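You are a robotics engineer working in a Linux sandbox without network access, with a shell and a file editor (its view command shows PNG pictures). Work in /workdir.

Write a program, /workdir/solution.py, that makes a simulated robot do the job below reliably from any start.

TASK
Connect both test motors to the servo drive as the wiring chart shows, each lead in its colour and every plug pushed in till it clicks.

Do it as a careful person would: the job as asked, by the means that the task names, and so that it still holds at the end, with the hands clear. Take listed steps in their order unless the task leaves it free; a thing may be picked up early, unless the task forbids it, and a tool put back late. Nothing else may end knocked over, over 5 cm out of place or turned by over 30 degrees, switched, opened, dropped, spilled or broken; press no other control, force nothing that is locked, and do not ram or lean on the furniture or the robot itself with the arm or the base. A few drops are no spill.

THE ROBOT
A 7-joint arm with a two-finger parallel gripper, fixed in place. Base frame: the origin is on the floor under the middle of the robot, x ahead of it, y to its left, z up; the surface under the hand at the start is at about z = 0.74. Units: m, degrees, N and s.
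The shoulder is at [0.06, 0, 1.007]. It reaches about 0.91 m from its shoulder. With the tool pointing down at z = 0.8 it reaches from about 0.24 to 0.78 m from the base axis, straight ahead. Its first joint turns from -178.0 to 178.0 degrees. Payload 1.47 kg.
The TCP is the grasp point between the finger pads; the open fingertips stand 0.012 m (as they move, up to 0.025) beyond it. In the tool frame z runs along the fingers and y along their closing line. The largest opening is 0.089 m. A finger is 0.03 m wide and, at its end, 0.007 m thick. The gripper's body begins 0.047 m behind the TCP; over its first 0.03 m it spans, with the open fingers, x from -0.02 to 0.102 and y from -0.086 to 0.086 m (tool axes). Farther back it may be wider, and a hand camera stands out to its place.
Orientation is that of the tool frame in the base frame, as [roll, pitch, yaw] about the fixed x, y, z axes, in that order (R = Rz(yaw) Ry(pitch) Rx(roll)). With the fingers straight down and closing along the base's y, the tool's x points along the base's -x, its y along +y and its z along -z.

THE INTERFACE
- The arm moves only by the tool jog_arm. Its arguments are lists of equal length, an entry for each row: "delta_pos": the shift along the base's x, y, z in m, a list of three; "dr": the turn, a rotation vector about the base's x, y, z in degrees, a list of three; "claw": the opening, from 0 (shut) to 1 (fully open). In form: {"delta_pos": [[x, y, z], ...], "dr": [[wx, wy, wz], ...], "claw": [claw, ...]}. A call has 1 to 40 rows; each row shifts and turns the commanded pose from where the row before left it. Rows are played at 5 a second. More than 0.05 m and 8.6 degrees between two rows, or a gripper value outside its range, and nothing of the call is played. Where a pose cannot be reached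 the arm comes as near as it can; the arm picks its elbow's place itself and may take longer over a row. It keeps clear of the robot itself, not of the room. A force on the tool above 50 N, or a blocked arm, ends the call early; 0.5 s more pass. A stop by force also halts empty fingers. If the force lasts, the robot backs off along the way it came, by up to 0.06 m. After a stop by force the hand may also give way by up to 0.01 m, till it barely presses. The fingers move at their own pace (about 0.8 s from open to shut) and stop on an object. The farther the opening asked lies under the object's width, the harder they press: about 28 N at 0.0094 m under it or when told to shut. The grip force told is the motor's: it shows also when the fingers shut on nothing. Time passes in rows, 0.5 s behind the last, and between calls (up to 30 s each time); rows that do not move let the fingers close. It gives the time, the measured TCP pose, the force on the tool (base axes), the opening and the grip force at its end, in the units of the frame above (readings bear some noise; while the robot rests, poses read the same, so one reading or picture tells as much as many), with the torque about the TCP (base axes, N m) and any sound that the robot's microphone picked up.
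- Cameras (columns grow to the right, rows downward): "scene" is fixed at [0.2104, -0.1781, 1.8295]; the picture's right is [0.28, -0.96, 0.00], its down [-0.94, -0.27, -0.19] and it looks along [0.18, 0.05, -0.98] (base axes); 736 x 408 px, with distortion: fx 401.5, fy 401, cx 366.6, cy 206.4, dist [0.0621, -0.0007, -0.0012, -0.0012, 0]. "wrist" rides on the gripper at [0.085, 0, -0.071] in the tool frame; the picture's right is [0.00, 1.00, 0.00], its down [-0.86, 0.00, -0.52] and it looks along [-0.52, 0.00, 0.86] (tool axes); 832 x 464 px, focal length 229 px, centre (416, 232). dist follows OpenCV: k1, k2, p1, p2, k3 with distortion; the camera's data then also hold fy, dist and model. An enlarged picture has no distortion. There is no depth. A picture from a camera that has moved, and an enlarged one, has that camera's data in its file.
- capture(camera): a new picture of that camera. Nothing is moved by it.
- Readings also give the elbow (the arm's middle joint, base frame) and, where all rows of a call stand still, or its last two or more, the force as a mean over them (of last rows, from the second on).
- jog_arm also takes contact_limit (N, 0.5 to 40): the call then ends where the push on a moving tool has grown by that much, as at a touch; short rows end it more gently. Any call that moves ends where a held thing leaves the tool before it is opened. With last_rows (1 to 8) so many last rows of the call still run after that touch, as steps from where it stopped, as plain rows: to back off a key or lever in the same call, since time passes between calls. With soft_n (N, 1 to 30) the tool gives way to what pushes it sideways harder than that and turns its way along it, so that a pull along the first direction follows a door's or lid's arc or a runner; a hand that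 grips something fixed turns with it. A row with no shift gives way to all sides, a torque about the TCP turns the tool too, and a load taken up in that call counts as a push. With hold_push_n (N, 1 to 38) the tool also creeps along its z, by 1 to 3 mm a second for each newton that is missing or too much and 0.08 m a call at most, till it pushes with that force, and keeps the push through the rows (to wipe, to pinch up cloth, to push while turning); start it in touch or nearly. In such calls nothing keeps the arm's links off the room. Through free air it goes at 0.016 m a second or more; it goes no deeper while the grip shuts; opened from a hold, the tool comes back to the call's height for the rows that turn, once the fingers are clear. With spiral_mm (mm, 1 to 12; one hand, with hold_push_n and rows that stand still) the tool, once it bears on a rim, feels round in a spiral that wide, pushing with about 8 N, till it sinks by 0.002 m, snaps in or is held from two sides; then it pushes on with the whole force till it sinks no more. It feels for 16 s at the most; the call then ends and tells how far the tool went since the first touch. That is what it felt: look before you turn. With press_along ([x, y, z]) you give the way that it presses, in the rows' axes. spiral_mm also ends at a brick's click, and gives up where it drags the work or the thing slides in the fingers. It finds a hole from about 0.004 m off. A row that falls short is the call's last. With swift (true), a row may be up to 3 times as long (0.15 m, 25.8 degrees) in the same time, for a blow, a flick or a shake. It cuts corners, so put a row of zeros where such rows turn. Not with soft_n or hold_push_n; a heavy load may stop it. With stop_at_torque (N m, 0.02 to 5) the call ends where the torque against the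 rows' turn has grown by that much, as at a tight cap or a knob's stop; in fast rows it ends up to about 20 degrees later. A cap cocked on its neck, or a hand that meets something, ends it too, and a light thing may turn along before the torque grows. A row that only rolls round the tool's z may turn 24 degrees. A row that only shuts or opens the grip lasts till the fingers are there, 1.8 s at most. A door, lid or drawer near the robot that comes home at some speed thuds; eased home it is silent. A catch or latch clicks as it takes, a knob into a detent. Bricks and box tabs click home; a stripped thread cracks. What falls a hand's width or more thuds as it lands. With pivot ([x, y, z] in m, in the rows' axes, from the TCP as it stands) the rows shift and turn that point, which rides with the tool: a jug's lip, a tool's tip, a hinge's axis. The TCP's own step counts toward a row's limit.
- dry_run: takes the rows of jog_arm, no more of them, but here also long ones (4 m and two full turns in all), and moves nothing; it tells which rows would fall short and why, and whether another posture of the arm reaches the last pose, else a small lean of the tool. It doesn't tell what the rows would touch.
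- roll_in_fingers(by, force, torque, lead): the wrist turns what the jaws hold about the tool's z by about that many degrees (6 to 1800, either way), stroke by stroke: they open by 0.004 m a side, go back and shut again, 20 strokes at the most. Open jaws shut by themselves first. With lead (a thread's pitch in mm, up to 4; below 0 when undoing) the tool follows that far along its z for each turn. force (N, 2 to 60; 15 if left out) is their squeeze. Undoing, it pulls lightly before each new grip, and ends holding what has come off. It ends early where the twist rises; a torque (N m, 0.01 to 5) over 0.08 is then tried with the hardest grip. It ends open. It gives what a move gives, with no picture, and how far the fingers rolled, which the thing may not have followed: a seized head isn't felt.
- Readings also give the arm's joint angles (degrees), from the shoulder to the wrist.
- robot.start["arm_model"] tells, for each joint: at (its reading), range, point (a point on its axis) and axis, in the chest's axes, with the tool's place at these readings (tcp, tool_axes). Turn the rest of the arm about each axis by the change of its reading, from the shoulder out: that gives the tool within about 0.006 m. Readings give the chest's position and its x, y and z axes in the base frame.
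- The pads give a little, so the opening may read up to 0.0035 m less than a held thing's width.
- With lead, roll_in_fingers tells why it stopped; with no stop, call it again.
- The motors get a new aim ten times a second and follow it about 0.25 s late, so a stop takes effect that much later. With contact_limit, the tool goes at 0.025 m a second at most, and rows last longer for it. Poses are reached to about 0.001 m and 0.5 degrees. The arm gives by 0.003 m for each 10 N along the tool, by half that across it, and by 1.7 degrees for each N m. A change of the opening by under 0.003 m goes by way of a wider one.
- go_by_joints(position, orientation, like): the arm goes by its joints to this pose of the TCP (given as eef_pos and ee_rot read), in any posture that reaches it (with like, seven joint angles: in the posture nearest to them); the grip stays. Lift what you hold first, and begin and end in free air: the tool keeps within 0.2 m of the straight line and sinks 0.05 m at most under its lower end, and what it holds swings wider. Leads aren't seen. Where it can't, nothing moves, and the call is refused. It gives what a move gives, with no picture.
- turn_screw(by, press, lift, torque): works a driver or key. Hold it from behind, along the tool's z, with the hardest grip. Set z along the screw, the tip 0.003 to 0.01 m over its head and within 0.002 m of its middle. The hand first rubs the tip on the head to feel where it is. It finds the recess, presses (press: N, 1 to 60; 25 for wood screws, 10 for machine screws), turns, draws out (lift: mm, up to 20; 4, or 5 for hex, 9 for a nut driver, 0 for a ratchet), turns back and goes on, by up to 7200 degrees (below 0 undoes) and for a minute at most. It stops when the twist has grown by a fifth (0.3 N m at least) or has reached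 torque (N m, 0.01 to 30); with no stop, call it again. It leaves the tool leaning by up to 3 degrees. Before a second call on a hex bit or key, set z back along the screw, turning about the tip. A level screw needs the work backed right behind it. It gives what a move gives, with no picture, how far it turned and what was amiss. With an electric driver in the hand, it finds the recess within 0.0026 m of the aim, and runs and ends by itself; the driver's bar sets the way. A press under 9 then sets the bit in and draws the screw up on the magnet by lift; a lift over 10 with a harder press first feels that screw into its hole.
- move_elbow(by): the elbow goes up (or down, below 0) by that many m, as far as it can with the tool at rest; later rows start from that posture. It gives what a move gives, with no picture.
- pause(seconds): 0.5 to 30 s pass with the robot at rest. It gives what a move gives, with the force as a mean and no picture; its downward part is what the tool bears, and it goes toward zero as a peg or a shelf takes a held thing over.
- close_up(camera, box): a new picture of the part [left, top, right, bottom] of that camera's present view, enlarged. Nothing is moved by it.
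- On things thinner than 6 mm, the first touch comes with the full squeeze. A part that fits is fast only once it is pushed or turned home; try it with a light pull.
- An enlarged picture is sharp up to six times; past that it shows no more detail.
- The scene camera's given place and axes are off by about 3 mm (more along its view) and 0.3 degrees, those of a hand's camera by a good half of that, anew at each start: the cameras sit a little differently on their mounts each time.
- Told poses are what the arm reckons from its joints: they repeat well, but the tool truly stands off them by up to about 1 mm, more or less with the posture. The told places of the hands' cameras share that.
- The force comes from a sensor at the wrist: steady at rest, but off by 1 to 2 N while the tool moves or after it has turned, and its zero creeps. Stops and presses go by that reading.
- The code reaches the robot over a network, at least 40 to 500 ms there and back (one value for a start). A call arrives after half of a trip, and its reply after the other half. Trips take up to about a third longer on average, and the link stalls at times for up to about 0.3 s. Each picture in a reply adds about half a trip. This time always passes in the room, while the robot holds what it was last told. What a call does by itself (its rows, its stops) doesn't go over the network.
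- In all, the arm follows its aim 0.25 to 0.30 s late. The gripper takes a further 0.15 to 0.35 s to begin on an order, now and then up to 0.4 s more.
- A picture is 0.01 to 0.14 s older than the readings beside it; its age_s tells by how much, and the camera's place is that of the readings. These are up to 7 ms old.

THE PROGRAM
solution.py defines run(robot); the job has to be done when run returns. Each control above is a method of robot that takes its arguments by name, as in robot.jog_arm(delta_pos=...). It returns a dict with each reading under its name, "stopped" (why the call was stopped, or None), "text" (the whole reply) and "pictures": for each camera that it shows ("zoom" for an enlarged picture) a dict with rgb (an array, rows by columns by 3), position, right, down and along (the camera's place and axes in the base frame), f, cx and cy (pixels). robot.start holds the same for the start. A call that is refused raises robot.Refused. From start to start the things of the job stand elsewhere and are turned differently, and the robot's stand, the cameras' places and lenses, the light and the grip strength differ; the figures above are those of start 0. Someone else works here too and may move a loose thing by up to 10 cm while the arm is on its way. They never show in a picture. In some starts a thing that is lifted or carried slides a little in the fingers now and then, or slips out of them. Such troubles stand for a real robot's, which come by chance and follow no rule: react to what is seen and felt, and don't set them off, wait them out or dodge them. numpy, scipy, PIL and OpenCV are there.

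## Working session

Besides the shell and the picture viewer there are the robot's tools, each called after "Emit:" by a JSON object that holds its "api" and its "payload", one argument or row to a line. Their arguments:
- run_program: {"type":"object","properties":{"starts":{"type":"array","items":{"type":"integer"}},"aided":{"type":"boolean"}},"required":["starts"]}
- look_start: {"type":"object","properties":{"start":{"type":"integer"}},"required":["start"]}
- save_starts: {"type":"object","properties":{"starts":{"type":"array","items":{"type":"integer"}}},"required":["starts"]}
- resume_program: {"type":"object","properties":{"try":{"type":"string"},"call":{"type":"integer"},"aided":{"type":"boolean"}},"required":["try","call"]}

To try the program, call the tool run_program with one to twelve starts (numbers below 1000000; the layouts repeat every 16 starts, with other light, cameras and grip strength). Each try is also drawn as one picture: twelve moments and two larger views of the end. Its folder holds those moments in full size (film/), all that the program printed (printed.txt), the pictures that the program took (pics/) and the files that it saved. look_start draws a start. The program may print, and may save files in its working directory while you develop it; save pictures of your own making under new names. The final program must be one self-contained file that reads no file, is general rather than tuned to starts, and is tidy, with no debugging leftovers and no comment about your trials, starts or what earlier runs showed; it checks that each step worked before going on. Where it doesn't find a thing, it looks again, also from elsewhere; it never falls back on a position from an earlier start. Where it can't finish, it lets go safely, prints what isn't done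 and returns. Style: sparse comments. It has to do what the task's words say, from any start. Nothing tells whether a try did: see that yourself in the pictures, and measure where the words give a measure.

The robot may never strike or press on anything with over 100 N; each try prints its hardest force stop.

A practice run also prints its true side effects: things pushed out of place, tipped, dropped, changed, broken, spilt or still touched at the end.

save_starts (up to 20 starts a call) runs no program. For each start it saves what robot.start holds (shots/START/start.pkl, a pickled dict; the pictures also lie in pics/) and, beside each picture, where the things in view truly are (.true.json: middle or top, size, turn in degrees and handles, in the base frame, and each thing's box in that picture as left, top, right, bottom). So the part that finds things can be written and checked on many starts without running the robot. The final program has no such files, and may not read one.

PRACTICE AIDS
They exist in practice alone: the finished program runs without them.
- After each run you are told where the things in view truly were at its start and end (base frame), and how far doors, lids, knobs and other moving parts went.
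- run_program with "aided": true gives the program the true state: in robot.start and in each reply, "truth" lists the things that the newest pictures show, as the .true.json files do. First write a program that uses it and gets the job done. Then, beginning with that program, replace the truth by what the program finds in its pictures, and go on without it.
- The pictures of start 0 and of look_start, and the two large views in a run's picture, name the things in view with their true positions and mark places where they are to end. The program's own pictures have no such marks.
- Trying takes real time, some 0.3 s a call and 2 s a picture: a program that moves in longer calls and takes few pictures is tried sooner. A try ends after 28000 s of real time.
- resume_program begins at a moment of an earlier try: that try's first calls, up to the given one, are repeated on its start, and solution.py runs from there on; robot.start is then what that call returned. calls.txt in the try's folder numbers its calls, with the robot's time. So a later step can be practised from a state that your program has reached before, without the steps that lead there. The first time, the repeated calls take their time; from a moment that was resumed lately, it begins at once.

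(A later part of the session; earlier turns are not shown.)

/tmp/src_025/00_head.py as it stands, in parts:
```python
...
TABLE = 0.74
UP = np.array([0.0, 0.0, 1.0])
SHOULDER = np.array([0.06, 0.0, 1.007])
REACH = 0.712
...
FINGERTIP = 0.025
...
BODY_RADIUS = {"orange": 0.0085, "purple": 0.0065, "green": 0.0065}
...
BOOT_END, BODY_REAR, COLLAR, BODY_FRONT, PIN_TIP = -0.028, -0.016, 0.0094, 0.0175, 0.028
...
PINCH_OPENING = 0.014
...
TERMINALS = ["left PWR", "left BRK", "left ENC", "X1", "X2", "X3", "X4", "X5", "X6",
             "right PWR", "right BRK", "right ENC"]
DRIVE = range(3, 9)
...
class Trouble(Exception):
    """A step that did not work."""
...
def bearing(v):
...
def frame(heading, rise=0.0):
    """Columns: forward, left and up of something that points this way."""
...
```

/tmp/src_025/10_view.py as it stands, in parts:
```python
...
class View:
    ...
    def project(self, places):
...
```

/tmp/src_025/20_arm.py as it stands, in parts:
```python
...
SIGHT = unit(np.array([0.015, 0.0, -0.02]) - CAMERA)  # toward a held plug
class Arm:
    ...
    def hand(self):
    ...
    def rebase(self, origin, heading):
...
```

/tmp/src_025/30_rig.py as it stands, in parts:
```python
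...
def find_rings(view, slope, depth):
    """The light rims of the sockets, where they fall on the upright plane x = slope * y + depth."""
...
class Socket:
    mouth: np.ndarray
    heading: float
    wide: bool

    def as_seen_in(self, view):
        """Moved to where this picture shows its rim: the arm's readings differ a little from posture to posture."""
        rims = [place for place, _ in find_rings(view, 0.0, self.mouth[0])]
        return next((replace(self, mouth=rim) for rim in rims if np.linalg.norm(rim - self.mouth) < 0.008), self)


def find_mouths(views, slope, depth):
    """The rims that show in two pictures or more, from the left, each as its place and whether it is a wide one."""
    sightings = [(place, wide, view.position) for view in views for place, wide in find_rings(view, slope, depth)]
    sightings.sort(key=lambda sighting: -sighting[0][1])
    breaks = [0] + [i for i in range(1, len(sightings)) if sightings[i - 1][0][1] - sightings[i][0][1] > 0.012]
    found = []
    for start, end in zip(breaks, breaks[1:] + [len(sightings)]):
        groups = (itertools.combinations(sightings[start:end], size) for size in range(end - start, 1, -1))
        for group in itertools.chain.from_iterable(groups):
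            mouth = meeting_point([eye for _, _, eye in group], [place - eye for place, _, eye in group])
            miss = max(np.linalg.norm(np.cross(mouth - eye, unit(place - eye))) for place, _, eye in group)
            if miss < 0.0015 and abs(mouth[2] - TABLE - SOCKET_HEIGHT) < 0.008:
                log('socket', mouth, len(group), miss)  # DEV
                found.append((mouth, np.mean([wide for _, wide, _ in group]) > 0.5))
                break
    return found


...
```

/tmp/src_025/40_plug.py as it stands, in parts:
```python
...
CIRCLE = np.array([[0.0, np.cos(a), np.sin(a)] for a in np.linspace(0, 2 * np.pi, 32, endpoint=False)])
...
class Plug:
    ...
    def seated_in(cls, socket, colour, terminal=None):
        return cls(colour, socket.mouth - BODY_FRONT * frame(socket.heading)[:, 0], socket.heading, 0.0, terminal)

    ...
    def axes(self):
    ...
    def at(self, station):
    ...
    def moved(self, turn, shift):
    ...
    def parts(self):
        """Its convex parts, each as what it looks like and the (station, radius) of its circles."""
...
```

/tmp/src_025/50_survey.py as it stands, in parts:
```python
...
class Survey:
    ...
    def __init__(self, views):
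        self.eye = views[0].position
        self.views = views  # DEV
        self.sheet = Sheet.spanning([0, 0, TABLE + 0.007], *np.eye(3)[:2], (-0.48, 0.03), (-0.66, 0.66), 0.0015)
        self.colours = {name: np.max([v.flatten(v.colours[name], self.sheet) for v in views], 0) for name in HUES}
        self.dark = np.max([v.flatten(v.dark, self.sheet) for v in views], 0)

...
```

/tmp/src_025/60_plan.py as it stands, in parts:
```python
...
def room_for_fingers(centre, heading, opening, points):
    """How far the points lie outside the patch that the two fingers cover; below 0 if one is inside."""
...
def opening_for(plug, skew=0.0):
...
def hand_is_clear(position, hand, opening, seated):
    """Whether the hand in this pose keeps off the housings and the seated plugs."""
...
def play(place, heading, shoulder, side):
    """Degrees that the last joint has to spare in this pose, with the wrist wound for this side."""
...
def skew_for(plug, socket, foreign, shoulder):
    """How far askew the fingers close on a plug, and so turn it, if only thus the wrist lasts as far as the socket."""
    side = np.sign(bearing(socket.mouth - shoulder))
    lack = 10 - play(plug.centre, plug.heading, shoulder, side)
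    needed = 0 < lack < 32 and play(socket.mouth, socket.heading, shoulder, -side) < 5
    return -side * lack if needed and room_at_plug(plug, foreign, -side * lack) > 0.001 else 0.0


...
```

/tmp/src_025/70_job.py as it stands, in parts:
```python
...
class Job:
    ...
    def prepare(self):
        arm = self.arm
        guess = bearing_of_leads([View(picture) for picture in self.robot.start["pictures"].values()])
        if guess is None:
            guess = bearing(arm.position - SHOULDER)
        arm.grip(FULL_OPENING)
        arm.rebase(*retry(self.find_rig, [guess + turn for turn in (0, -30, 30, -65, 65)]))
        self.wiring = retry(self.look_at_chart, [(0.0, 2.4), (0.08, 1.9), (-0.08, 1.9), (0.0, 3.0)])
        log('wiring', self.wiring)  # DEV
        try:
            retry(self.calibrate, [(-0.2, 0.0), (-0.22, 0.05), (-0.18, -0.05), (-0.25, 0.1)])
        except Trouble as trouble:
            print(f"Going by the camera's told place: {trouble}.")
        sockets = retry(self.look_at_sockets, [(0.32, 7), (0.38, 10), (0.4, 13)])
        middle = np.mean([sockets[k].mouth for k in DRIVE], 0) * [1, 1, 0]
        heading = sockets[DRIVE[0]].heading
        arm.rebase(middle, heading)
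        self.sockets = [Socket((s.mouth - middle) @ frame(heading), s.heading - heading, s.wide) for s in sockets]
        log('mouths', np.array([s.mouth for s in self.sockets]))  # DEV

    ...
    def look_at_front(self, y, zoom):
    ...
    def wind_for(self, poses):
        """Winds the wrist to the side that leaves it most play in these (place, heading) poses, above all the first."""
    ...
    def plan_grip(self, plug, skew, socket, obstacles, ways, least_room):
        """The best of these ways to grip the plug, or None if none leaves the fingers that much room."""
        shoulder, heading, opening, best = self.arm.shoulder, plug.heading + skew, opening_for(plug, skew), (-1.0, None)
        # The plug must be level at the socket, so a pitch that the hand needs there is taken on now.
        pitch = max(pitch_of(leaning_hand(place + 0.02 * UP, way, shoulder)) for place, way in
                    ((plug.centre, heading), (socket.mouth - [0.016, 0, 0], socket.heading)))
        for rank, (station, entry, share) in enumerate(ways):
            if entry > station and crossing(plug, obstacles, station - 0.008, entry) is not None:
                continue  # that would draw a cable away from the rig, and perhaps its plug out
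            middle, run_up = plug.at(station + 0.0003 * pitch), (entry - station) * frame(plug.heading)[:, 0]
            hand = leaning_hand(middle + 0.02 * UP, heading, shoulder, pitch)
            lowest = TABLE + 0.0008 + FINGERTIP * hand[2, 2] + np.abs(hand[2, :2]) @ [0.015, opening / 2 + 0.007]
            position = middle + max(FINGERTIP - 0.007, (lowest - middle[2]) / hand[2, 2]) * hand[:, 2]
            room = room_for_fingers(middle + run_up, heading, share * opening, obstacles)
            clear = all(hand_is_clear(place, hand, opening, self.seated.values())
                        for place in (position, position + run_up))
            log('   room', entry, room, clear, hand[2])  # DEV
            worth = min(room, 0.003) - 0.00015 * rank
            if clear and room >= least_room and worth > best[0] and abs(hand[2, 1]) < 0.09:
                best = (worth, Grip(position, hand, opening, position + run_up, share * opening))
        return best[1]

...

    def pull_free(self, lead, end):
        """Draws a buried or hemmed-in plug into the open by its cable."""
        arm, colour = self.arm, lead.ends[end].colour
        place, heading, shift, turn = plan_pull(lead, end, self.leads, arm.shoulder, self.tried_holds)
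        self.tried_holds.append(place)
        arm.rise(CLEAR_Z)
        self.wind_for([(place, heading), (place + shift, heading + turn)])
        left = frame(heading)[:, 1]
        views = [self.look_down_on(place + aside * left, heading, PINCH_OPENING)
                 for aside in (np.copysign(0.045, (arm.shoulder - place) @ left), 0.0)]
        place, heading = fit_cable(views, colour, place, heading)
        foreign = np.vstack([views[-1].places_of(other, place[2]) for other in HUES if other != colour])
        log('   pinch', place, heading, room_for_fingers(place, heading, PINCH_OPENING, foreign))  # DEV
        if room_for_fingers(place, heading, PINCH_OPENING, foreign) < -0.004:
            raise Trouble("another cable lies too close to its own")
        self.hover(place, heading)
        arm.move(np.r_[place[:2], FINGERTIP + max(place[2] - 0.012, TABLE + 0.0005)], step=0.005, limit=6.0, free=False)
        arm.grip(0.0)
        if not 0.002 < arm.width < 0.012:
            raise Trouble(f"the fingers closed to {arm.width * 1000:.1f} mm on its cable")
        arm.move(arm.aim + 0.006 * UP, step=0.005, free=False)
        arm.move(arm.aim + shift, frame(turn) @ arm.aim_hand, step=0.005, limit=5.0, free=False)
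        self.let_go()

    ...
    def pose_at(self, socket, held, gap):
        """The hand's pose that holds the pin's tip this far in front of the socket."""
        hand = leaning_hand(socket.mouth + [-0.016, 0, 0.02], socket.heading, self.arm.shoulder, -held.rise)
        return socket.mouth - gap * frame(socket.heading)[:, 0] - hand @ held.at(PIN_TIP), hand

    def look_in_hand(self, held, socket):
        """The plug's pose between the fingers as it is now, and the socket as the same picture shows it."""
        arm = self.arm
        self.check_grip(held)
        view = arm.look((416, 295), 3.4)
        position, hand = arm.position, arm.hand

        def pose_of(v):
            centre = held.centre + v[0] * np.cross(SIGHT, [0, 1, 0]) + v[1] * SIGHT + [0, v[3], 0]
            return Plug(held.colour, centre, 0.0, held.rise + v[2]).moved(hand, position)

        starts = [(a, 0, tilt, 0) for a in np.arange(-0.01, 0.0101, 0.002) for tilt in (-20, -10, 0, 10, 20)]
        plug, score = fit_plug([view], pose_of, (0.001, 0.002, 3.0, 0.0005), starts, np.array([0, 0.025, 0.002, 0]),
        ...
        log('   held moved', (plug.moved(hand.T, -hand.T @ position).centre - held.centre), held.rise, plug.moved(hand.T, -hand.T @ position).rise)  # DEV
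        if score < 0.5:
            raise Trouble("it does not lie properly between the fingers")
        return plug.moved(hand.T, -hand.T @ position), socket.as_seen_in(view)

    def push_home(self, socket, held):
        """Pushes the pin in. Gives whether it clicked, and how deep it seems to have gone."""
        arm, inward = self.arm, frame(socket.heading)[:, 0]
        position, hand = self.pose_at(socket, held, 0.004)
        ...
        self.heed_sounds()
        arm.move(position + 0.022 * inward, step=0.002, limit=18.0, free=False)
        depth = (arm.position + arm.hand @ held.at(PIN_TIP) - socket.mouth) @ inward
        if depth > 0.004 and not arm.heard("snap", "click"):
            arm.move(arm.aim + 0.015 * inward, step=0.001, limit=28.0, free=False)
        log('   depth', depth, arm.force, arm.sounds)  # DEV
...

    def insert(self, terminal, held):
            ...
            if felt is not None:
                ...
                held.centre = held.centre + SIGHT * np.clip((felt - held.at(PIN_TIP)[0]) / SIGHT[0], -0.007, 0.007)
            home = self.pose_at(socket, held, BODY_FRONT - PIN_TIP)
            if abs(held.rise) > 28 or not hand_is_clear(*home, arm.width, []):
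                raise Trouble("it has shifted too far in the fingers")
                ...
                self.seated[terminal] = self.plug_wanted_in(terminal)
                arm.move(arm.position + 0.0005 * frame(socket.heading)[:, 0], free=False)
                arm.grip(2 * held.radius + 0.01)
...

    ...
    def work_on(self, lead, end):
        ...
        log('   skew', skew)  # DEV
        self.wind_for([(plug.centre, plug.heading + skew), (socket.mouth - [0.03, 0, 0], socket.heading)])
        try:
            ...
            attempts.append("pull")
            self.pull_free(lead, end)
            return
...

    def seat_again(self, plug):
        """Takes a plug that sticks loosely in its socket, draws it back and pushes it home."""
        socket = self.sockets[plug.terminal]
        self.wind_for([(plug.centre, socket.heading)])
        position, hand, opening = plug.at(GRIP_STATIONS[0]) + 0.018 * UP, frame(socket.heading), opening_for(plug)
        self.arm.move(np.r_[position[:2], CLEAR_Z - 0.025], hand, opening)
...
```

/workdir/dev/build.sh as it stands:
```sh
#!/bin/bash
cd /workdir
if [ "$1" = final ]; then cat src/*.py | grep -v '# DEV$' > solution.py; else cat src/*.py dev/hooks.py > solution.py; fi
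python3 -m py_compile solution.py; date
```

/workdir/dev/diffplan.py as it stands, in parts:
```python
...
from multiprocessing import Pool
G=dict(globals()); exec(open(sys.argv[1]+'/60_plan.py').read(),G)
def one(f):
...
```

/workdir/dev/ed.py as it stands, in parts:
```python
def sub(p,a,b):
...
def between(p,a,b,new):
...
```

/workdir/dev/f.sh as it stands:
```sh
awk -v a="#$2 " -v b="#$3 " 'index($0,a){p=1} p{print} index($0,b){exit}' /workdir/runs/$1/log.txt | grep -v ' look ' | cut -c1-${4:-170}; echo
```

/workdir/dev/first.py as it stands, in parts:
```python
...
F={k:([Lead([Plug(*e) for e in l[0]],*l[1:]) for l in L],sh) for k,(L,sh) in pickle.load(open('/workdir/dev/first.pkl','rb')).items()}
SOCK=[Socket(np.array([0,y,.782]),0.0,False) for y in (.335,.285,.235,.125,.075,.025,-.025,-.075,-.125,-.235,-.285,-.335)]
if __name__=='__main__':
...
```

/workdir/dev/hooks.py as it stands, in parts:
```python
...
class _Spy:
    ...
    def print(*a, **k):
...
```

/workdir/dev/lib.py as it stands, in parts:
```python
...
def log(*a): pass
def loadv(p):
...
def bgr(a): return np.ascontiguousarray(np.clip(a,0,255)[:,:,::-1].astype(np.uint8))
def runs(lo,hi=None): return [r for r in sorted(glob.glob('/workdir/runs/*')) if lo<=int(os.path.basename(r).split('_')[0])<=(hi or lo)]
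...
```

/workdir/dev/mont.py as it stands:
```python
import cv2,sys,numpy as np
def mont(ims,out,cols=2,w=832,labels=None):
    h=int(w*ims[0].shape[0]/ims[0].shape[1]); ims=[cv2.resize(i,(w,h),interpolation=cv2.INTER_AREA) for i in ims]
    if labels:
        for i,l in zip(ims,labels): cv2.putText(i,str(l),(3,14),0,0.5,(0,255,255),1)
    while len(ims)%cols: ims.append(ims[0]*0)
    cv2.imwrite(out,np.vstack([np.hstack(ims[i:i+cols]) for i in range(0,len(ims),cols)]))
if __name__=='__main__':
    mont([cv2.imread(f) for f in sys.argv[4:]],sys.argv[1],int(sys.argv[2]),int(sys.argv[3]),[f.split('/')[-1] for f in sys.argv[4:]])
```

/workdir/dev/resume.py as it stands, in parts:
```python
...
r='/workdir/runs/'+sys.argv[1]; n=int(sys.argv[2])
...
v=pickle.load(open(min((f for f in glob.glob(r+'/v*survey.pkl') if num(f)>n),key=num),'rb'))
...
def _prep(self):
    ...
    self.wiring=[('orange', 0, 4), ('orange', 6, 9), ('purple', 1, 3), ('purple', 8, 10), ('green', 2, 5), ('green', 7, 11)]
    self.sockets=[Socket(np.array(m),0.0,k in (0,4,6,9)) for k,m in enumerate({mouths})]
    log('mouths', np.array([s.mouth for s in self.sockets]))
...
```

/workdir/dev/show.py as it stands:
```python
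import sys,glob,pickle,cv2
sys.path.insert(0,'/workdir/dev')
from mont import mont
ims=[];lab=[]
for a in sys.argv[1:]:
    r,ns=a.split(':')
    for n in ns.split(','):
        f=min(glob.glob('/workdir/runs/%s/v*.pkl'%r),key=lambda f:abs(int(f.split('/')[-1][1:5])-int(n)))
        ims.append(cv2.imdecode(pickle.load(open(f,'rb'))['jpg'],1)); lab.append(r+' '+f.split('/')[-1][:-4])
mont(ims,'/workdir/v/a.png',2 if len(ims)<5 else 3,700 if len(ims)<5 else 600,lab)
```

```bash
cd /workdir && cat > /tmp/e.py <<'E'
exec(open('/workdir/dev/ed.py').read())
sub('00_head.py','UP = np.array([0.0, 0.0, 1.0])\n','INWARD, LEFT, UP = np.eye(3)\n')
sub('30_rig.py','    heading: float\n    wide: bool','    wide: bool')
sub('30_rig.py','find_rings(view, 0.0, self.mouth[0])','find_rings(view, 0.0, 0.0)')
sub('30_rig.py','''def find_mouths(views, slope, depth):
    """The rims that show in two pictures or more, from the left, each as its place and whether it is a wide one."""''','''def find_sockets(views, slope, depth):
    """The sockets near that plane that show in two pictures or more, from the left."""''')
between('30_rig.py',"                found.append((mouth, np.mean(",None,'''                sight = mouth - np.mean([eye for _, _, eye in group], 0)
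                found.append((mouth, sight / sight[2], np.mean([wide for _, wide, _ in group]) > 0.5))
                break
    # All stand at one height, which tells their distances better than the pictures do.
    heights = [mouth[2] for mouth, _, _ in found]
    return [Socket(mouth + sight * (np.median(heights) - mouth[2]), wide) for mouth, sight, wide in found]


def front_plane(sockets):
    """The slope and the depth of the upright plane through the sockets."""
    x, y, _ = np.transpose([socket.mouth for socket in sockets])
    return np.polyfit(y, x, 1)


def map_sockets(views):
    """The twelve sockets from the left, from pictures taken along the rig."""
    sockets = max((find_sockets(views, 0.0, depth) for depth in (0.0, 0.012, -0.012)), key=len)
    if len(sockets) > 3:
        sockets = find_sockets(views, *front_plane(sockets))
    if len(sockets) != len(TERMINALS):
        raise Trouble(f"{len(sockets)} sockets were seen instead of {len(TERMINALS)}")
    return sockets


''')
sub('40_plug.py','socket.mouth - BODY_FRONT * frame(socket.heading)[:, 0], socket.heading, 0.0, terminal','socket.mouth - BODY_FRONT * INWARD, 0.0, 0.0, terminal')
sub('50_survey.py','*np.eye(3)[:2]','INWARD, LEFT')
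sub('60_plan.py','play(socket.mouth, socket.heading,','play(socket.mouth, 0.0,')
between('70_job.py','        middle = np.mean([sockets[k].mouth for k in DRIVE], 0)',"        log('mouths'",'''        slope, depth = front_plane(sockets)
        y = np.mean([sockets[k].mouth[1] for k in DRIVE])
        middle, heading = np.array([slope * y + depth, y, 0.0]), bearing([1.0, -slope])
        arm.rebase(middle, heading)
        log('offplane', np.array([(s.mouth - middle) @ frame(heading)[:, 0] for s in sockets]))  # DEV
        self.sockets = [Socket((s.mouth - middle) @ frame(heading) * [0, 1, 1], s.wide) for s in sockets]
''')
sub('70_job.py','(socket.mouth - [0.016, 0, 0], socket.heading)','(socket.mouth - 0.016 * INWARD, 0.0)')
sub('70_job.py','[-0.016, 0, 0.02], socket.heading,','[-0.016, 0, 0.02], 0.0,')
sub('70_job.py','gap * frame(socket.heading)[:, 0]','gap * INWARD')
sub('70_job.py','arm, inward = self.arm, frame(socket.heading)[:, 0]','arm = self.arm')
sub('70_job.py','0.022 * inward','0.022 * INWARD')
sub('70_job.py','socket.mouth) @ inward','socket.mouth) @ INWARD')
sub('70_job.py','0.015 * inward','0.015 * INWARD')
sub('70_job.py','0.0005 * frame(socket.heading)[:, 0]','0.0005 * INWARD')
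sub('70_job.py','(socket.mouth - [0.03, 0, 0], socket.heading)','(socket.mouth - 0.03 * INWARD, 0.0)')
sub('70_job.py','''        socket = self.sockets[plug.terminal]
        self.wind_for([(plug.centre, socket.heading)])''','''        self.wind_for([(plug.centre, 0.0)])''')
sub('70_job.py','0.018 * UP, frame(socket.heading), opening_for','0.018 * UP, frame(0), opening_for')
sub('70_job.py','''            centre = held.centre + v[0] * np.cross(SIGHT, [0, 1, 0]) + v[1] * SIGHT + [0, v[3], 0]
''','''            slid = v[0] - np.clip(v[0], -0.001, 0.001)  # a plain shift is likelier lengthwise than up or down
            centre = held.centre + v[0] * np.cross(SIGHT, LEFT) + (v[1] + slid) * SIGHT + v[3] * LEFT
''')
sub('70_job.py','''        if score < 0.5:
            raise Trouble("it does not lie''','''        if score < 0.35:
            raise Trouble("it does not lie''')
sub('70_job.py','''        return plug.moved(hand.T, -hand.T @ position), socket.as_seen_in(view)''','''        log('   rim', socket.as_seen_in(view).mouth - socket.mouth)  # DEV
        return plug.moved(hand.T, -hand.T @ position), socket.as_seen_in(view)''')
sub('70_job.py','''    def pull_free(self, lead, end):
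        """Draws a buried or hemmed-in plug into the open by its cable."""''','''    def pull_free(self, lead, end, fussy):
        """Draws a buried or hemmed-in plug into the open by its cable; unless fussy, a neighbour may come along."""''')
sub('70_job.py','''        if room_for_fingers(place, heading, PINCH_OPENING, foreign) < -0.004:''','''        if fussy and room_for_fingers(place, heading, PINCH_OPENING, foreign) < -0.004:''')
sub('70_job.py','''            self.pull_free(lead, end)''','''            self.pull_free(lead, end, fussy=attempts[-4:] != ["pull"] * 4)''')
E
python3 /tmp/e.py && sed -i 's/Socket(np.array(m),0.0,/Socket(np.array(m),/; s/\.782\]),0.0,False/.782]),False/' dev/resume.py dev/retrace.py dev/first.py && sed -i 's/Socket(np.array(m),k in/Socket(np.array([0,m[1],0.7818]),k in/' dev/resume.py && cat > /tmp/m.py <<'E'
exec(open('/workdir/dev/lib.py').read())
from multiprocessing import Pool
np.set_printoptions(precision=1)
def one(r):
    V=[loadv(f) for f in sorted(glob.glob(r+'/v*look_at_front.pkl'))[:7]]
    try: S=map_sockets(V)
    except Trouble as t: return r[14:],str(t)
    a,b=front_plane(S); M=np.array([s.mouth for s in S]); res=M[:,0]-a*M[:,1]-b; M[:,0]-=res
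    M=M@V[0].turn.T+V[0].origin
    h=45*round(bearing(V[0].turn[:,0])/45); M=M@frame(h)
    return r[14:],''.join('W' if s.wide else '.' for s in S)=='W...W.W..W..',res*1000,(M[[0,-1],0]-(0.5905 if h==0 else 0.6405)+.025)%0.05*1000-25,round((M[0,2]-.782)*1000,1)
with Pool(2) as P:
    for x in P.map(one,runs(24,25)): print(*x)
E
python3 /tmp/m.py
```

```text
024_start114 True [ 0.   0.   0.  -0.1 -0.1 -0.   0.  -0.  -0.  -0.1  0.   0.1] [-3.5 -4. ] 4.2
024_start115 True [ 0.1 -0.  -0.  -0.1 -0.1 -0.  -0.   0.1  0.  -0.1  0.1 -0.1] [-0.1 -0.6] 0.2
024_start117 True [ 1.4  1.1  0.5 -0.3 -0.7 -1.1 -1.4 -1.6 -2.   1.8  1.4  1. ] [-2.1  2.9] -0.6
024_start129 True [-0.2  0.3  0.  -0.2  0.4 -0.4  0.2 -0.4  0.2 -0.2 -0.1  0.3] [-0.5 -0.9] 0.4
024_start130 True [ 0.1  0.1 -0.1 -0.1 -0.1 -0.  -0.   0.   0.1 -0.  -0.   0. ] [-0.4  0.1] 0.6
024_start132 True [ 0.3 -0.2  0.3 -0.1 -0.5 -0.  -0.4  0.4  0.   0.   0.2 -0.1] [-0.1 -1.2] 0.3
024_start137 True [-0.2 -0.2 -0.   0.1  0.1  0.3  0.2  0.2  0.1 -0.1 -0.2 -0.3] [-1.1 -1.6] -0.5
024_start143 True [ 0.5  0.2  0.  -0.2 -0.4 -0.2 -0.4  0.  -0.2  0.2  0.3  0.2] [-0.8 -1.2] -0.2
025_start114 True [ 0.   0.  -0.1  0.  -0.  -0.  -0.  -0.  -0.1 -0.1  0.   0.1] [ 0.  -0.1] 0.9
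025_start117 True [ 1.4  1.   0.6 -0.4 -0.7 -1.1 -1.4 -1.7 -2.   1.7  1.5  1.1] [-3.   1.8] -0.5
025_start129 True [-0.3  0.2  0.1 -0.2  0.3 -0.3  0.1 -0.3  0.2  0.8 -0.6 -0.1] [-0.3  0.1] 0.8
025_start144 True [ 0.1  0.1  0.  -0.  -0.  -0.2 -0.2  0.   0.  -0.   0.1  0.1] [-0.4 -1. ] 0.1
025_start147 True [ 0.1  0.2  0.   0.1 -0.  -0.2 -0.3 -0.1 -0.1 -0.2  0.3  0.2] [-1.1 -0.5] 0.0
025_start148 True [-0.4 -0.3  0.1  0.3  0.3  0.   0.1  0.3  0.3 -0.2 -0.2 -0.2] [-0.6 -0.8] -0.7
025_start150 True [ 0.1 -0.1 -0.4  0.1 -0.   0.3  0.1  0.3  0.1 -0.1 -0.  -0.2] [-0.8 -1.1] 0.1
025_start156 True [ 0.2  0.1 -0.  -0.1 -0.2 -0.1 -0.2  0.1 -0.  -0.1  0.2  0.1] [-1.  -1.4] 0.4
025_start157 True [ 0.1  0.   0.1 -0.  -0.2  0.  -0.1  0.1  0.  -0.   0.1  0.1] [-0.8 -1.1] -0.1
025_start158 True [ 0.2  0.1  0.  -0.1 -0.2 -0.2 -0.2 -0.   0.   0.   0.1  0.1] [-0.9 -1.3] -0.4
```

```bash
cd /workdir && cat > /tmp/m.py <<'E'
exec(open('/workdir/dev/lib.py').read())
for colour in ('orange','green'):
 for pitch in (0,8,15):
  for rise in (0,-7,-10):
   out=[]
   for station in (-0.003,-0.006,-0.01,-0.014):
    plug=Plug(colour,np.array([0,0,TABLE+BODY_RADIUS[colour]]),0,rise)
    middle=plug.at(station+0.0003*pitch); hand=frame(0,pitch); opening=opening_for(plug)
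    lowest = TABLE + 0.0008 + FINGERTIP * hand[2, 2] + np.abs(hand[2, :2]) @ [0.015, opening / 2 + 0.007]
    position = middle + max(FINGERTIP - 0.007, (lowest - middle[2]) / hand[2, 2]) * hand[:, 2]
    held=plug.moved(hand.T,-hand.T@position)
    h=frame(0,-held.rise); p=np.array([0,0,.782])-h@held.at(BODY_FRONT)
    out.append(max(d for d in np.arange(-10,30,.5) if hand_is_clear(p+d/1000*INWARD,h,2*plug.radius,[])))
   print(colour,pitch,rise,np.array(out))
E
python3 /tmp/m.py
```

```text
orange 0 0 [ 4.  7. 11. 15.]
orange 0 -7 [ 3.  6. 10. 14.]
orange 0 -10 [ 3.  6. 10. 14.]
orange 8 0 [ 0.5  3.5  7.5 11.5]
orange 8 -7 [ 0.5  3.5  7.  11. ]
orange 8 -10 [ 0.5  3.   7.  11. ]
orange 15 0 [-1.5  1.5  5.5  9.5]
orange 15 -7 [-1.   2.   5.5  9.5]
orange 15 -10 [-1.   2.   5.5  9.5]
green 0 0 [ 4.  7. 11. 15.]
green 0 -7 [ 3.  6. 10. 14.]
green 0 -10 [ 3.  6. 10. 14.]
green 8 0 [ 1.  4.  8. 12.]
green 8 -7 [ 1.   4.   7.5 11.5]
green 8 -10 [ 1.   4.   7.5 11.5]
green 15 0 [-0.5  2.5  6.5 10.5]
green 15 -7 [-0.5  2.5  6.5 10. ]
green 15 -10 [ 0.   2.5  6.5 10. ]
```

```bash
cd /workdir && cat > /tmp/e.py <<'E'
exec(open('/workdir/dev/ed.py').read())
sub('70_job.py','''            home = self.pose_at(socket, held, BODY_FRONT - PIN_TIP)
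            if abs(held.rise) > 28 or not hand_is_clear(*home, arm.width, []):''','''            nearly_home = self.pose_at(socket, held, BODY_FRONT - PIN_TIP + 0.003)
            if abs(held.rise) > 28 or not hand_is_clear(*nearly_home, arm.width, []):''')
E
python3 /tmp/e.py && bash dev/f.sh 025_start148 745 763 150; python3 dev/resume.py 025_start148 749 12
```

```text
    #745 jog t 1389.2 [0.1943, 0.5675, 0.834] F [1.1, 0.7, -0.8] w 0.0496 J [30, 48, 60, 95, -46, 64, -131] 3.5
    #746 jog t 1390.6 [0.1963, 0.5673, 0.834] F [3.1, 2.3, -1.8] w 0.0881 J [30, 48, 60, 95, -46, 64, -130] 
    #747 jog t 1392.2 [0.1992, 0.5673, 0.8447] F [2.8, 1.7, -1.6] w 0.0881 J [30, 47, 60, 95, -45, 65, -130] 3.5 stopped in row 5: the force on the to
   snag [3.1774, -0.7964, -1.6]
    #748 jog t 1393.4 [0.2184, 0.5814, 0.8303] F [0.2, 0.0, -0.1] w 0.0884 J [32, 50, 57, 90, -46, 65, -133] 
    #749 jog t 1399.9 [0.2187, 0.5809, 0.9701] F [0.1, 0.2, -0.3] w 0.0884 J [32, 41, 63, 79, -38, 81, -138] 3.5
    #750 jog t 1401.7 [0.2463, 0.5386, 1.0995] F [-0.1, -0.2, -0.5] w 0.0884 J [51, 48, 56, 32, -33, 120, -142] 
   survey s0752 382/0.25 381/0.10 385/0.05 235/0.51 370/0.26 388/0.13 set()
   plan {'left PWR': (13.21, 18.73)}
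WORK orange left PWR [-0.0225, 0.312, 0.7485] 18.0
   skew 0.0
    #753 jog t 1405.8 [0.2493, 0.732, 0.89] F [-0.2, -0.2, 0.1] w 0.0248 J [45, 55, 50, 74, -65, 46, -133] 
    #755 jog t 1407.3 [0.2213, 0.7125, 0.8801] F [-0.4, 0.3, 0.0] w 0.0248 J [57, 66, 53, 44, -48, 77, -151] 
    #756 jog t 1408.4 [0.2217, 0.7122, 0.8345] F [0.2, 0.6, 0.7] w 0.0248 J [56, 68, 51, 49, -49, 72, -149] 
   examine [-0.0251, 0.3114, 0.7481] 19.0 -0.0 score 0.86 
   room -0.006 -0.0047 False [0.2601, 0.0, 0.9656]
   room -0.003 -0.0045 False [0.2601, 0.0, 0.9656]
   room -0.01 -0.0047 False [0.2601, 0.0, 0.9656]
   room -0.014 -0.0047 False [0.2601, 0.0, 0.9656]
   room -0.021 -0.0054 False [0.2601, 0.0, 0.9656]
   room 0.004 -0.002 False [0.2601, 0.0, 0.9656]
   room -0.027 -0.0068 False [0.2601, 0.0, 0.9656]
   room 0.014 -0.0013 False [0.2601, 0.0, 0.9656]
   room 0.025 0.0004 False [0.2601, 0.0, 0.9656]
   room 0.037 0.0072 False [0.2601, 0.0, 0.9656]
   room 0.048 0.014 False [0.2601, 0.0, 0.9656]
   pull -0.019 [-0.0672, 0.2937, 0.743] 22.3461 [-0.0987, 0.0359, 0.0] 37.2925 2 -0.0362 0.0018 228.6754
    #758 jog t 1411.3 [0.2211, 0.7124, 0.8906] F [0.0, 0.2, 0.0] w 0.0248 J [58, 65, 52, 43, -47, 78, -151] 
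    #759 jog t 1412.6 [0.2751, 0.717, 0.891] F [-0.2, 0.3, 0.3] w 0.0136 J [40, 57, 54, 72, -60, 50, -145] 
    #761 jog t 1413.8 [0.2368, 0.7277, 0.8906] F [0.4, 0.2, 0.2] w 0.0136 J [45, 57, 53, 71, -60, 51, -141] 
   cable [0.002, 0.015, -4.0] [0.2709999978542328, 0.2989000082015991]
   pinch [-0.068, 0.2955, 0.755] 18.3461 -0.0078
PRINT The plug for left PWR: another cable lies too close to its own.
TROUBLE another cable lies too close to its own
    #763 jog t 1415.4 [0.2359, 0.728, 0.8904] F [0.1, 0.2, 0.0] w 0.0296 J [45, 57, 53, 71, -60, 51, -141] 

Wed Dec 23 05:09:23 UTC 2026
```

```bash
cd /workdir && grep -n "^ *\(748\|749\|750\)\b" runs/025_start148/calls.txt | cut -c1-150
```

```text
748:748 1393.4 s jog_arm
749:749 1399.9 s jog_arm
750:750 1401.7 s jog_arm
```

Emit:
{"api": "resume_program", "payload": {
  "try": "025_start148",
  "call": 749
}}

```text
start 148: the program ran to its end; ended at 1638 s after 156 calls; force stops 0; side effects: none; picture: runs/026_start148/film.png
truly, at the start (base frame, m): purple brake lead middle [0.125, 0.609, 0.749]; purple plug middle [0.232, 0.668, 0.746], turned -81.0 degrees; purple plug middle [0.245, 0.589, 0.746], turned -81.0 degrees; orange power lead middle [0.113, 0.429, 0.744]; orange plug middle [0.115, 0.552, 0.748], turned -20.0 degrees; orange plug middle [0.19, 0.525, 0.748], turned -20.0 degrees; green encoder lead middle [0.238, 0.47, 0.743]; green plug middle [0.333, 0.558, 0.746], turned -74.0 degrees; green plug middle [0.354, 0.481, 0.746], turned -74.0 degrees; orange power lead middle [0.376, 0.334, 0.744]; orange plug middle [0.421, 0.449, 0.748], turned -40.0 degrees; orange plug middle [0.482, 0.397, 0.748], turned -40.0 degrees; green encoder lead middle [0.487, 0.169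, 0.745]; green plug middle [0.597, 0.227, 0.746], turned -80.0 degrees; green plug middle [0.609, 0.148, 0.746], turned -80.0 degrees; purple brake lead middle [0.444, 0.198, 0.744]
truly, at the end (base frame, m): purple brake lead middle [0.227, 0.58, 0.762]; purple plug middle [0.247, 0.703, 0.782], turned -45.0 degrees; purple plug middle [0.361, 0.591, 0.782], turned -45.0 degrees; orange power lead middle [0.232, 0.58, 0.769]; orange plug middle [0.213, 0.738, 0.781], turned -42.0 degrees; orange plug middle [0.395, 0.556, 0.782], turned -49.0 degrees; green encoder lead middle [0.282, 0.539, 0.769]; green plug middle [0.283, 0.667, 0.781], turned -43.0 degrees; green plug middle [0.43, 0.519, 0.781], turned -47.0 degrees; orange power lead middle [0.462, 0.34, 0.765]; orange plug middle [0.467, 0.485, 0.782], turned -44.0 degrees; orange plug middle [0.615, 0.336, 0.782], turned -46.0 degrees; green encoder lead middle [0.53, 0.288, 0.771]; green plug middle [0.503, 0.449, 0.782], turned -43.0 degrees; green plug middle [0.686, 0.266, 0.782], turned -46.0 degrees; purple brake lead middle [0.517, 0.317, 0.771]
All twelve plugs have clicked in as the chart shows.
```

```bash
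cd /workdir && python3 dev/sum.py 26; grep "pinch\|rim\|inhand\|held moved\|depth\|inspect" runs/026_start148/log.txt | cut -c1-140; bash dev/build.sh; python3 dev/show.py 025_start114:11,13 025_start156:11,13; grep -h "^corner\|^shift" runs/025_start114/log.txt runs/025_start156/log.txt
```

```text
start148 OK #156 surveys 9  O:lPWR(pull s0003) <<s0003 #13 another cable lies too close to its own.>> O:lPWR(pull s0020) <<s0020 #30 its cable is no longer where it was seen.>> O:lPWR(pull s0037) <<s0037 #47 another cable lies too close to its own.>> O:lPWR(pull s0063) <<s0063 #77 the fingers closed to 2.0 mm on its cable.>> O:lPWR(pull s0087) O:lPWR(skew #114)(miss#129)(miss#133)(miss#137)
   pinch [-0.136, 0.2783, 0.743] 20.1222 -0.0063
   pinch [-0.1353, 0.2792, 0.743] 18.0535 -0.0055
   pinch [-0.0902, 0.2894, 0.755] 13.1733 -0.0086
   pinch [-0.1356, 0.2774, 0.743] 19.0282 0.0026
   inhand [-0.0395, 0.3367, 0.7816] 0.6 -3.4 score 0.62 
   held moved [0.0001, -0.0002, 0.0001] -15.226 -18.599
   rim [0.0, -0.0019, 0.0006]
   depth 0.0025 [-1.2794, -1.1239, 0.5] 
   inhand [-0.0395, 0.3375, 0.7797] 0.3 -0.3 score 0.63 
   held moved [0.0004, 0.0001, 0.0004] -18.599 -18.1467
   rim [0.0, 0.0001, 0.0002]
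   depth -0.0007 [-2.9053, -1.0437, 0.3] 
   inhand [-0.0395, 0.3359, 0.7834] -0.2 -1.7 score 0.54 
   held moved [-0.0001, 0.0003, -0.0001] -18.1467 -19.8864
   rim [0.0, 0.0, 0.0]
   depth 0.0005 [-1.9129, -0.6252, -0.7] 
   inhand [-0.0393, 0.3356, 0.7836] -0.1 0.3 score 0.51 
   held moved [-0.0, -0.0001, -0.0] -19.8864 -19.7142
   rim [0.0, 0.0, 0.0]
   depth 0.0104 [-1.0652, -0.7716, -0.6] heard: snap
   inspect left PWR -0.0009 0.7305 True
   inspect left BRK -0.0009 0.8086 True
   inspect left ENC -0.0003 0.8721 True
   inspect X1 -0.0007 0.8106 True
   inspect X2 -0.0006 0.7877 True
   inspect X3 0.0017 0.8618 True
   inspect X4 -0.0002 0.8136 True
   inspect X5 -0.0 0.8642 True
   inspect X6 0.0001 0.8354 True
   inspect right PWR -0.0002 0.8356 True
   inspect right BRK 0.0001 0.8236 True
   inspect right ENC 0.0001 0.8651 True
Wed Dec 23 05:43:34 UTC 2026
corner 0.1585 [-0.0, 0.002, -0.0018]
corner 0.177 [-0.0, 0.0017, -0.0019]
corner 0.1345 [0.0, 0.0002, -0.0022]
shift [0.001, -0.001, 0.0009]
corner 0.125 [-0.0, 0.0026, -0.0044]
corner 0.1296 [-0.0, 0.0028, -0.0043]
corner 0.117 [-0.0, 0.0007, -0.0044]
shift [0.0014, -0.0017, 0.0027]
```

View /workdir/v/a.png

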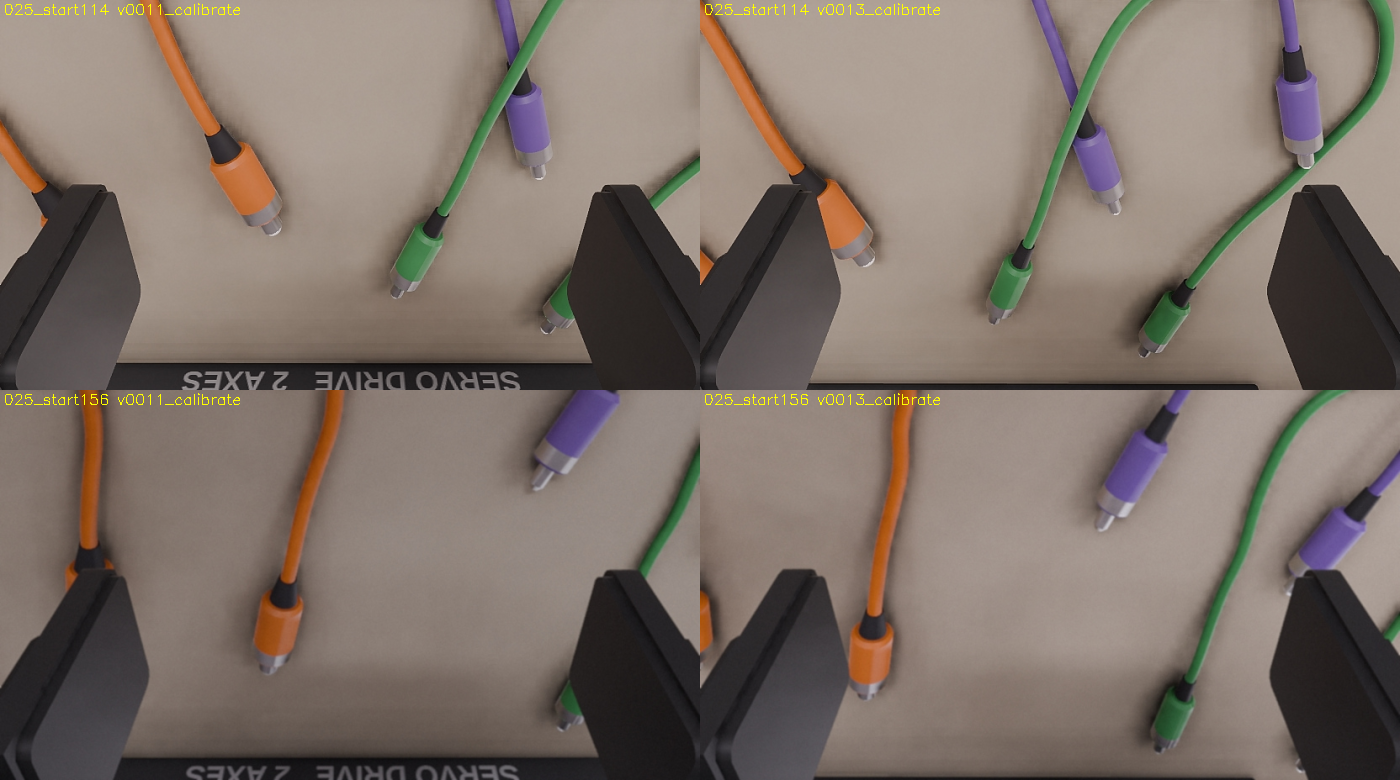

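```bash
cd /workdir && bash dev/f.sh 026_start148 114 143 150 | grep -v " room"; cat > /tmp/m.py <<'E'
exec(open('/workdir/dev/lib.py').read())
r='/workdir/runs/026_start148'
L=[l for l in open(r+'/log.txt') if l.startswith('   inhand')]
ims=[]
for f,l in zip(sorted(glob.glob(r+'/v*look_in_hand.pkl')),L):
    v=loadv(f); c=np.array(eval(l[10:l.index(']')+1])); h,ri=map(float,l[l.index(']')+1:].split()[:2])
    p=Plug('orange',c,h,ri); im=cv2.resize(bgr(v.rgb*1.5),None,fx=2,fy=2)
    for look,circles in p.parts():
        for s,rad in circles:
            cv2.polylines(im,[np.int32((v.project(p.at(s)+rad*CIRCLE@p.axes.T)*2+.5)*16)],True,(0,255,0),1,cv2.LINE_AA,4)
    ims.append(im[100:750,600:1050])
cv2.imwrite('/workdir/v/a.png',np.hstack(ims))
E
python3 /tmp/m.py
```

```text
   survey s0114 379/0.11 382/0.07 376/0.05 237/0.52 370/0.15 392/0.13 set()
   plan {'left PWR': (0.08, 1.29)}
WORK orange left PWR [-0.1185, 0.3285, 0.7485] 42.0
   skew -2.1127
    #115 jog t 1565.6 [0.1488, 0.7254, 0.8893] F [0.1, -0.6, 0.7] w 0.0265 J [55, 56, 49, 64, -45, 61, -162] 
    #117 jog t 1567.0 [0.1447, 0.6549, 0.8801] F [0.2, -0.5, 0.1] w 0.0265 J [53, 53, 50, 67, -39, 75, -164] 
    #118 jog t 1568.1 [0.1448, 0.6548, 0.8351] F [0.3, -0.3, 0.3] w 0.0265 J [52, 57, 50, 70, -42, 71, -162] 
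   examine [-0.1194, 0.3271, 0.7461] 42.6 -0.7 score 0.82 
    #120 jog t 1569.7 [0.1454, 0.6523, 0.8348] F [0.4, 0.0, -0.2] w 0.0265 J [42, 49, 51, 91, -49, 48, -155] 
    #121 jog t 1574.2 [0.1453, 0.6522, 0.7687] F [-0.4, -0.4, 0.1] w 0.0265 J [45, 54, 46, 92, -55, 41, -151] 6.0
    #122 jog t 1575.8 [0.1452, 0.6524, 0.7682] F [-1.0, 0.4, 1.0] w 0.0167 J [45, 54, 46, 92, -55, 41, -151] 
    #123 jog t 1578.9 [0.1451, 0.6521, 0.8247] F [0.1, 0.1, -0.2] w 0.0167 J [42, 49, 50, 92, -50, 46, -154] 7.0
    #124 dry every row is in reach
    #125 jog t 1582.9 [0.1921, 0.7159, 0.8251] F [0.0, -0.7, -0.3] w 0.0167 J [54, 56, 40, 72, -46, 48, -121] 10.0
    #126 jog t 1584.5 [0.1918, 0.7155, 0.8033] F [0.2, -0.5, -0.5] w 0.0167 J [54, 58, 39, 72, -47, 46, -120] 10.0
   inhand [-0.0395, 0.3367, 0.7816] 0.6 -3.4 score 0.62 
   held moved [0.0001, -0.0002, 0.0001] -15.226 -18.599
   rim [0.0, -0.0019, 0.0006]
    #128 jog t 1586.8 [0.1962, 0.7206, 0.8034] F [0.2, -0.8, -0.7] w 0.0167 J [59, 58, 35, 69, -50, 50, -118] 
    #129 jog t 1589.3 [0.1987, 0.7271, 0.8017] F [-0.1, -1.7, 0.5] w 0.0167 J [61, 60, 35, 64, -49, 52, -120] 18.0 stopped in row 10: the force on the
   depth 0.0025 [-1.2794, -1.1239, 0.5] 
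    #130 jog t 1590.7 [0.1887, 0.7169, 0.8008] F [0.3, -0.4, -0.2] w 0.0167 J [60, 58, 35, 69, -50, 50, -118] 
   inhand [-0.0395, 0.3375, 0.7797] 0.3 -0.3 score 0.63 
   held moved [0.0004, 0.0001, 0.0004] -18.599 -18.1467
   rim [0.0, 0.0001, 0.0002]
    #132 jog t 1593.7 [0.1973, 0.7231, 0.8036] F [0.4, -0.7, -0.5] w 0.0167 J [59, 59, 35, 68, -49, 50, -119] 
    #133 jog t 1595.9 [0.1995, 0.7267, 0.8023] F [-1.3, -2.8, 0.3] w 0.0167 J [60, 60, 35, 65, -49, 51, -120] 18.0 stopped in row 8: the force on the 
   depth -0.0007 [-2.9053, -1.0437, 0.3] 
    #134 jog t 1597.2 [0.1927, 0.7179, 0.8028] F [0.2, -0.6, -0.2] w 0.0167 J [59, 57, 35, 70, -50, 49, -117] 
   inhand [-0.0395, 0.3359, 0.7834] -0.2 -1.7 score 0.54 
   held moved [-0.0001, 0.0003, -0.0001] -18.1467 -19.8864
   rim [0.0, 0.0, 0.0]
    #136 jog t 1599.2 [0.1966, 0.7225, 0.8049] F [0.1, -0.4, -0.1] w 0.0167 J [61, 58, 33, 68, -51, 51, -117] 
    #137 jog t 1601.6 [0.1992, 0.7261, 0.8038] F [-0.9, -1.8, -0.7] w 0.0167 J [61, 59, 33, 65, -50, 52, -119] 18.0 stopped in row 9: the force on the
   depth 0.0005 [-1.9129, -0.6252, -0.7] 
    #138 jog t 1602.8 [0.191, 0.7172, 0.8035] F [0.5, -0.3, -0.5] w 0.0167 J [61, 57, 33, 70, -52, 50, -116] 
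   inhand [-0.0393, 0.3356, 0.7836] -0.1 0.3 score 0.51 
   held moved [-0.0, -0.0001, -0.0] -19.8864 -19.7142
   rim [0.0, 0.0, 0.0]
    #140 jog t 1604.8 [0.1965, 0.7232, 0.8005] F [0.3, -0.5, -0.2] w 0.0167 J [61, 59, 33, 67, -51, 50, -117] 
    #141 jog t 1607.9 [0.207, 0.7333, 0.7997] F [-0.2, -1.3, -0.6] w 0.0167 J [62, 62, 33, 61, -50, 53, -120] 18.0 heard: snap stopped in row 11: the 
   depth 0.0104 [-1.0652, -0.7716, -0.6] heard: snap
    #142 jog t 1608.8 [0.207, 0.7332, 0.7996] F [-0.7, -2.4, -1.3] w 0.0167 J [62, 62, 33, 61, -50, 53, -120] 
    #143 jog t 1610.1 [0.2074, 0.7341, 0.8006] F [0.3, -0.2, 0.0] w 0.0265 J [62, 61, 33, 62, -50, 52, -120] 
```

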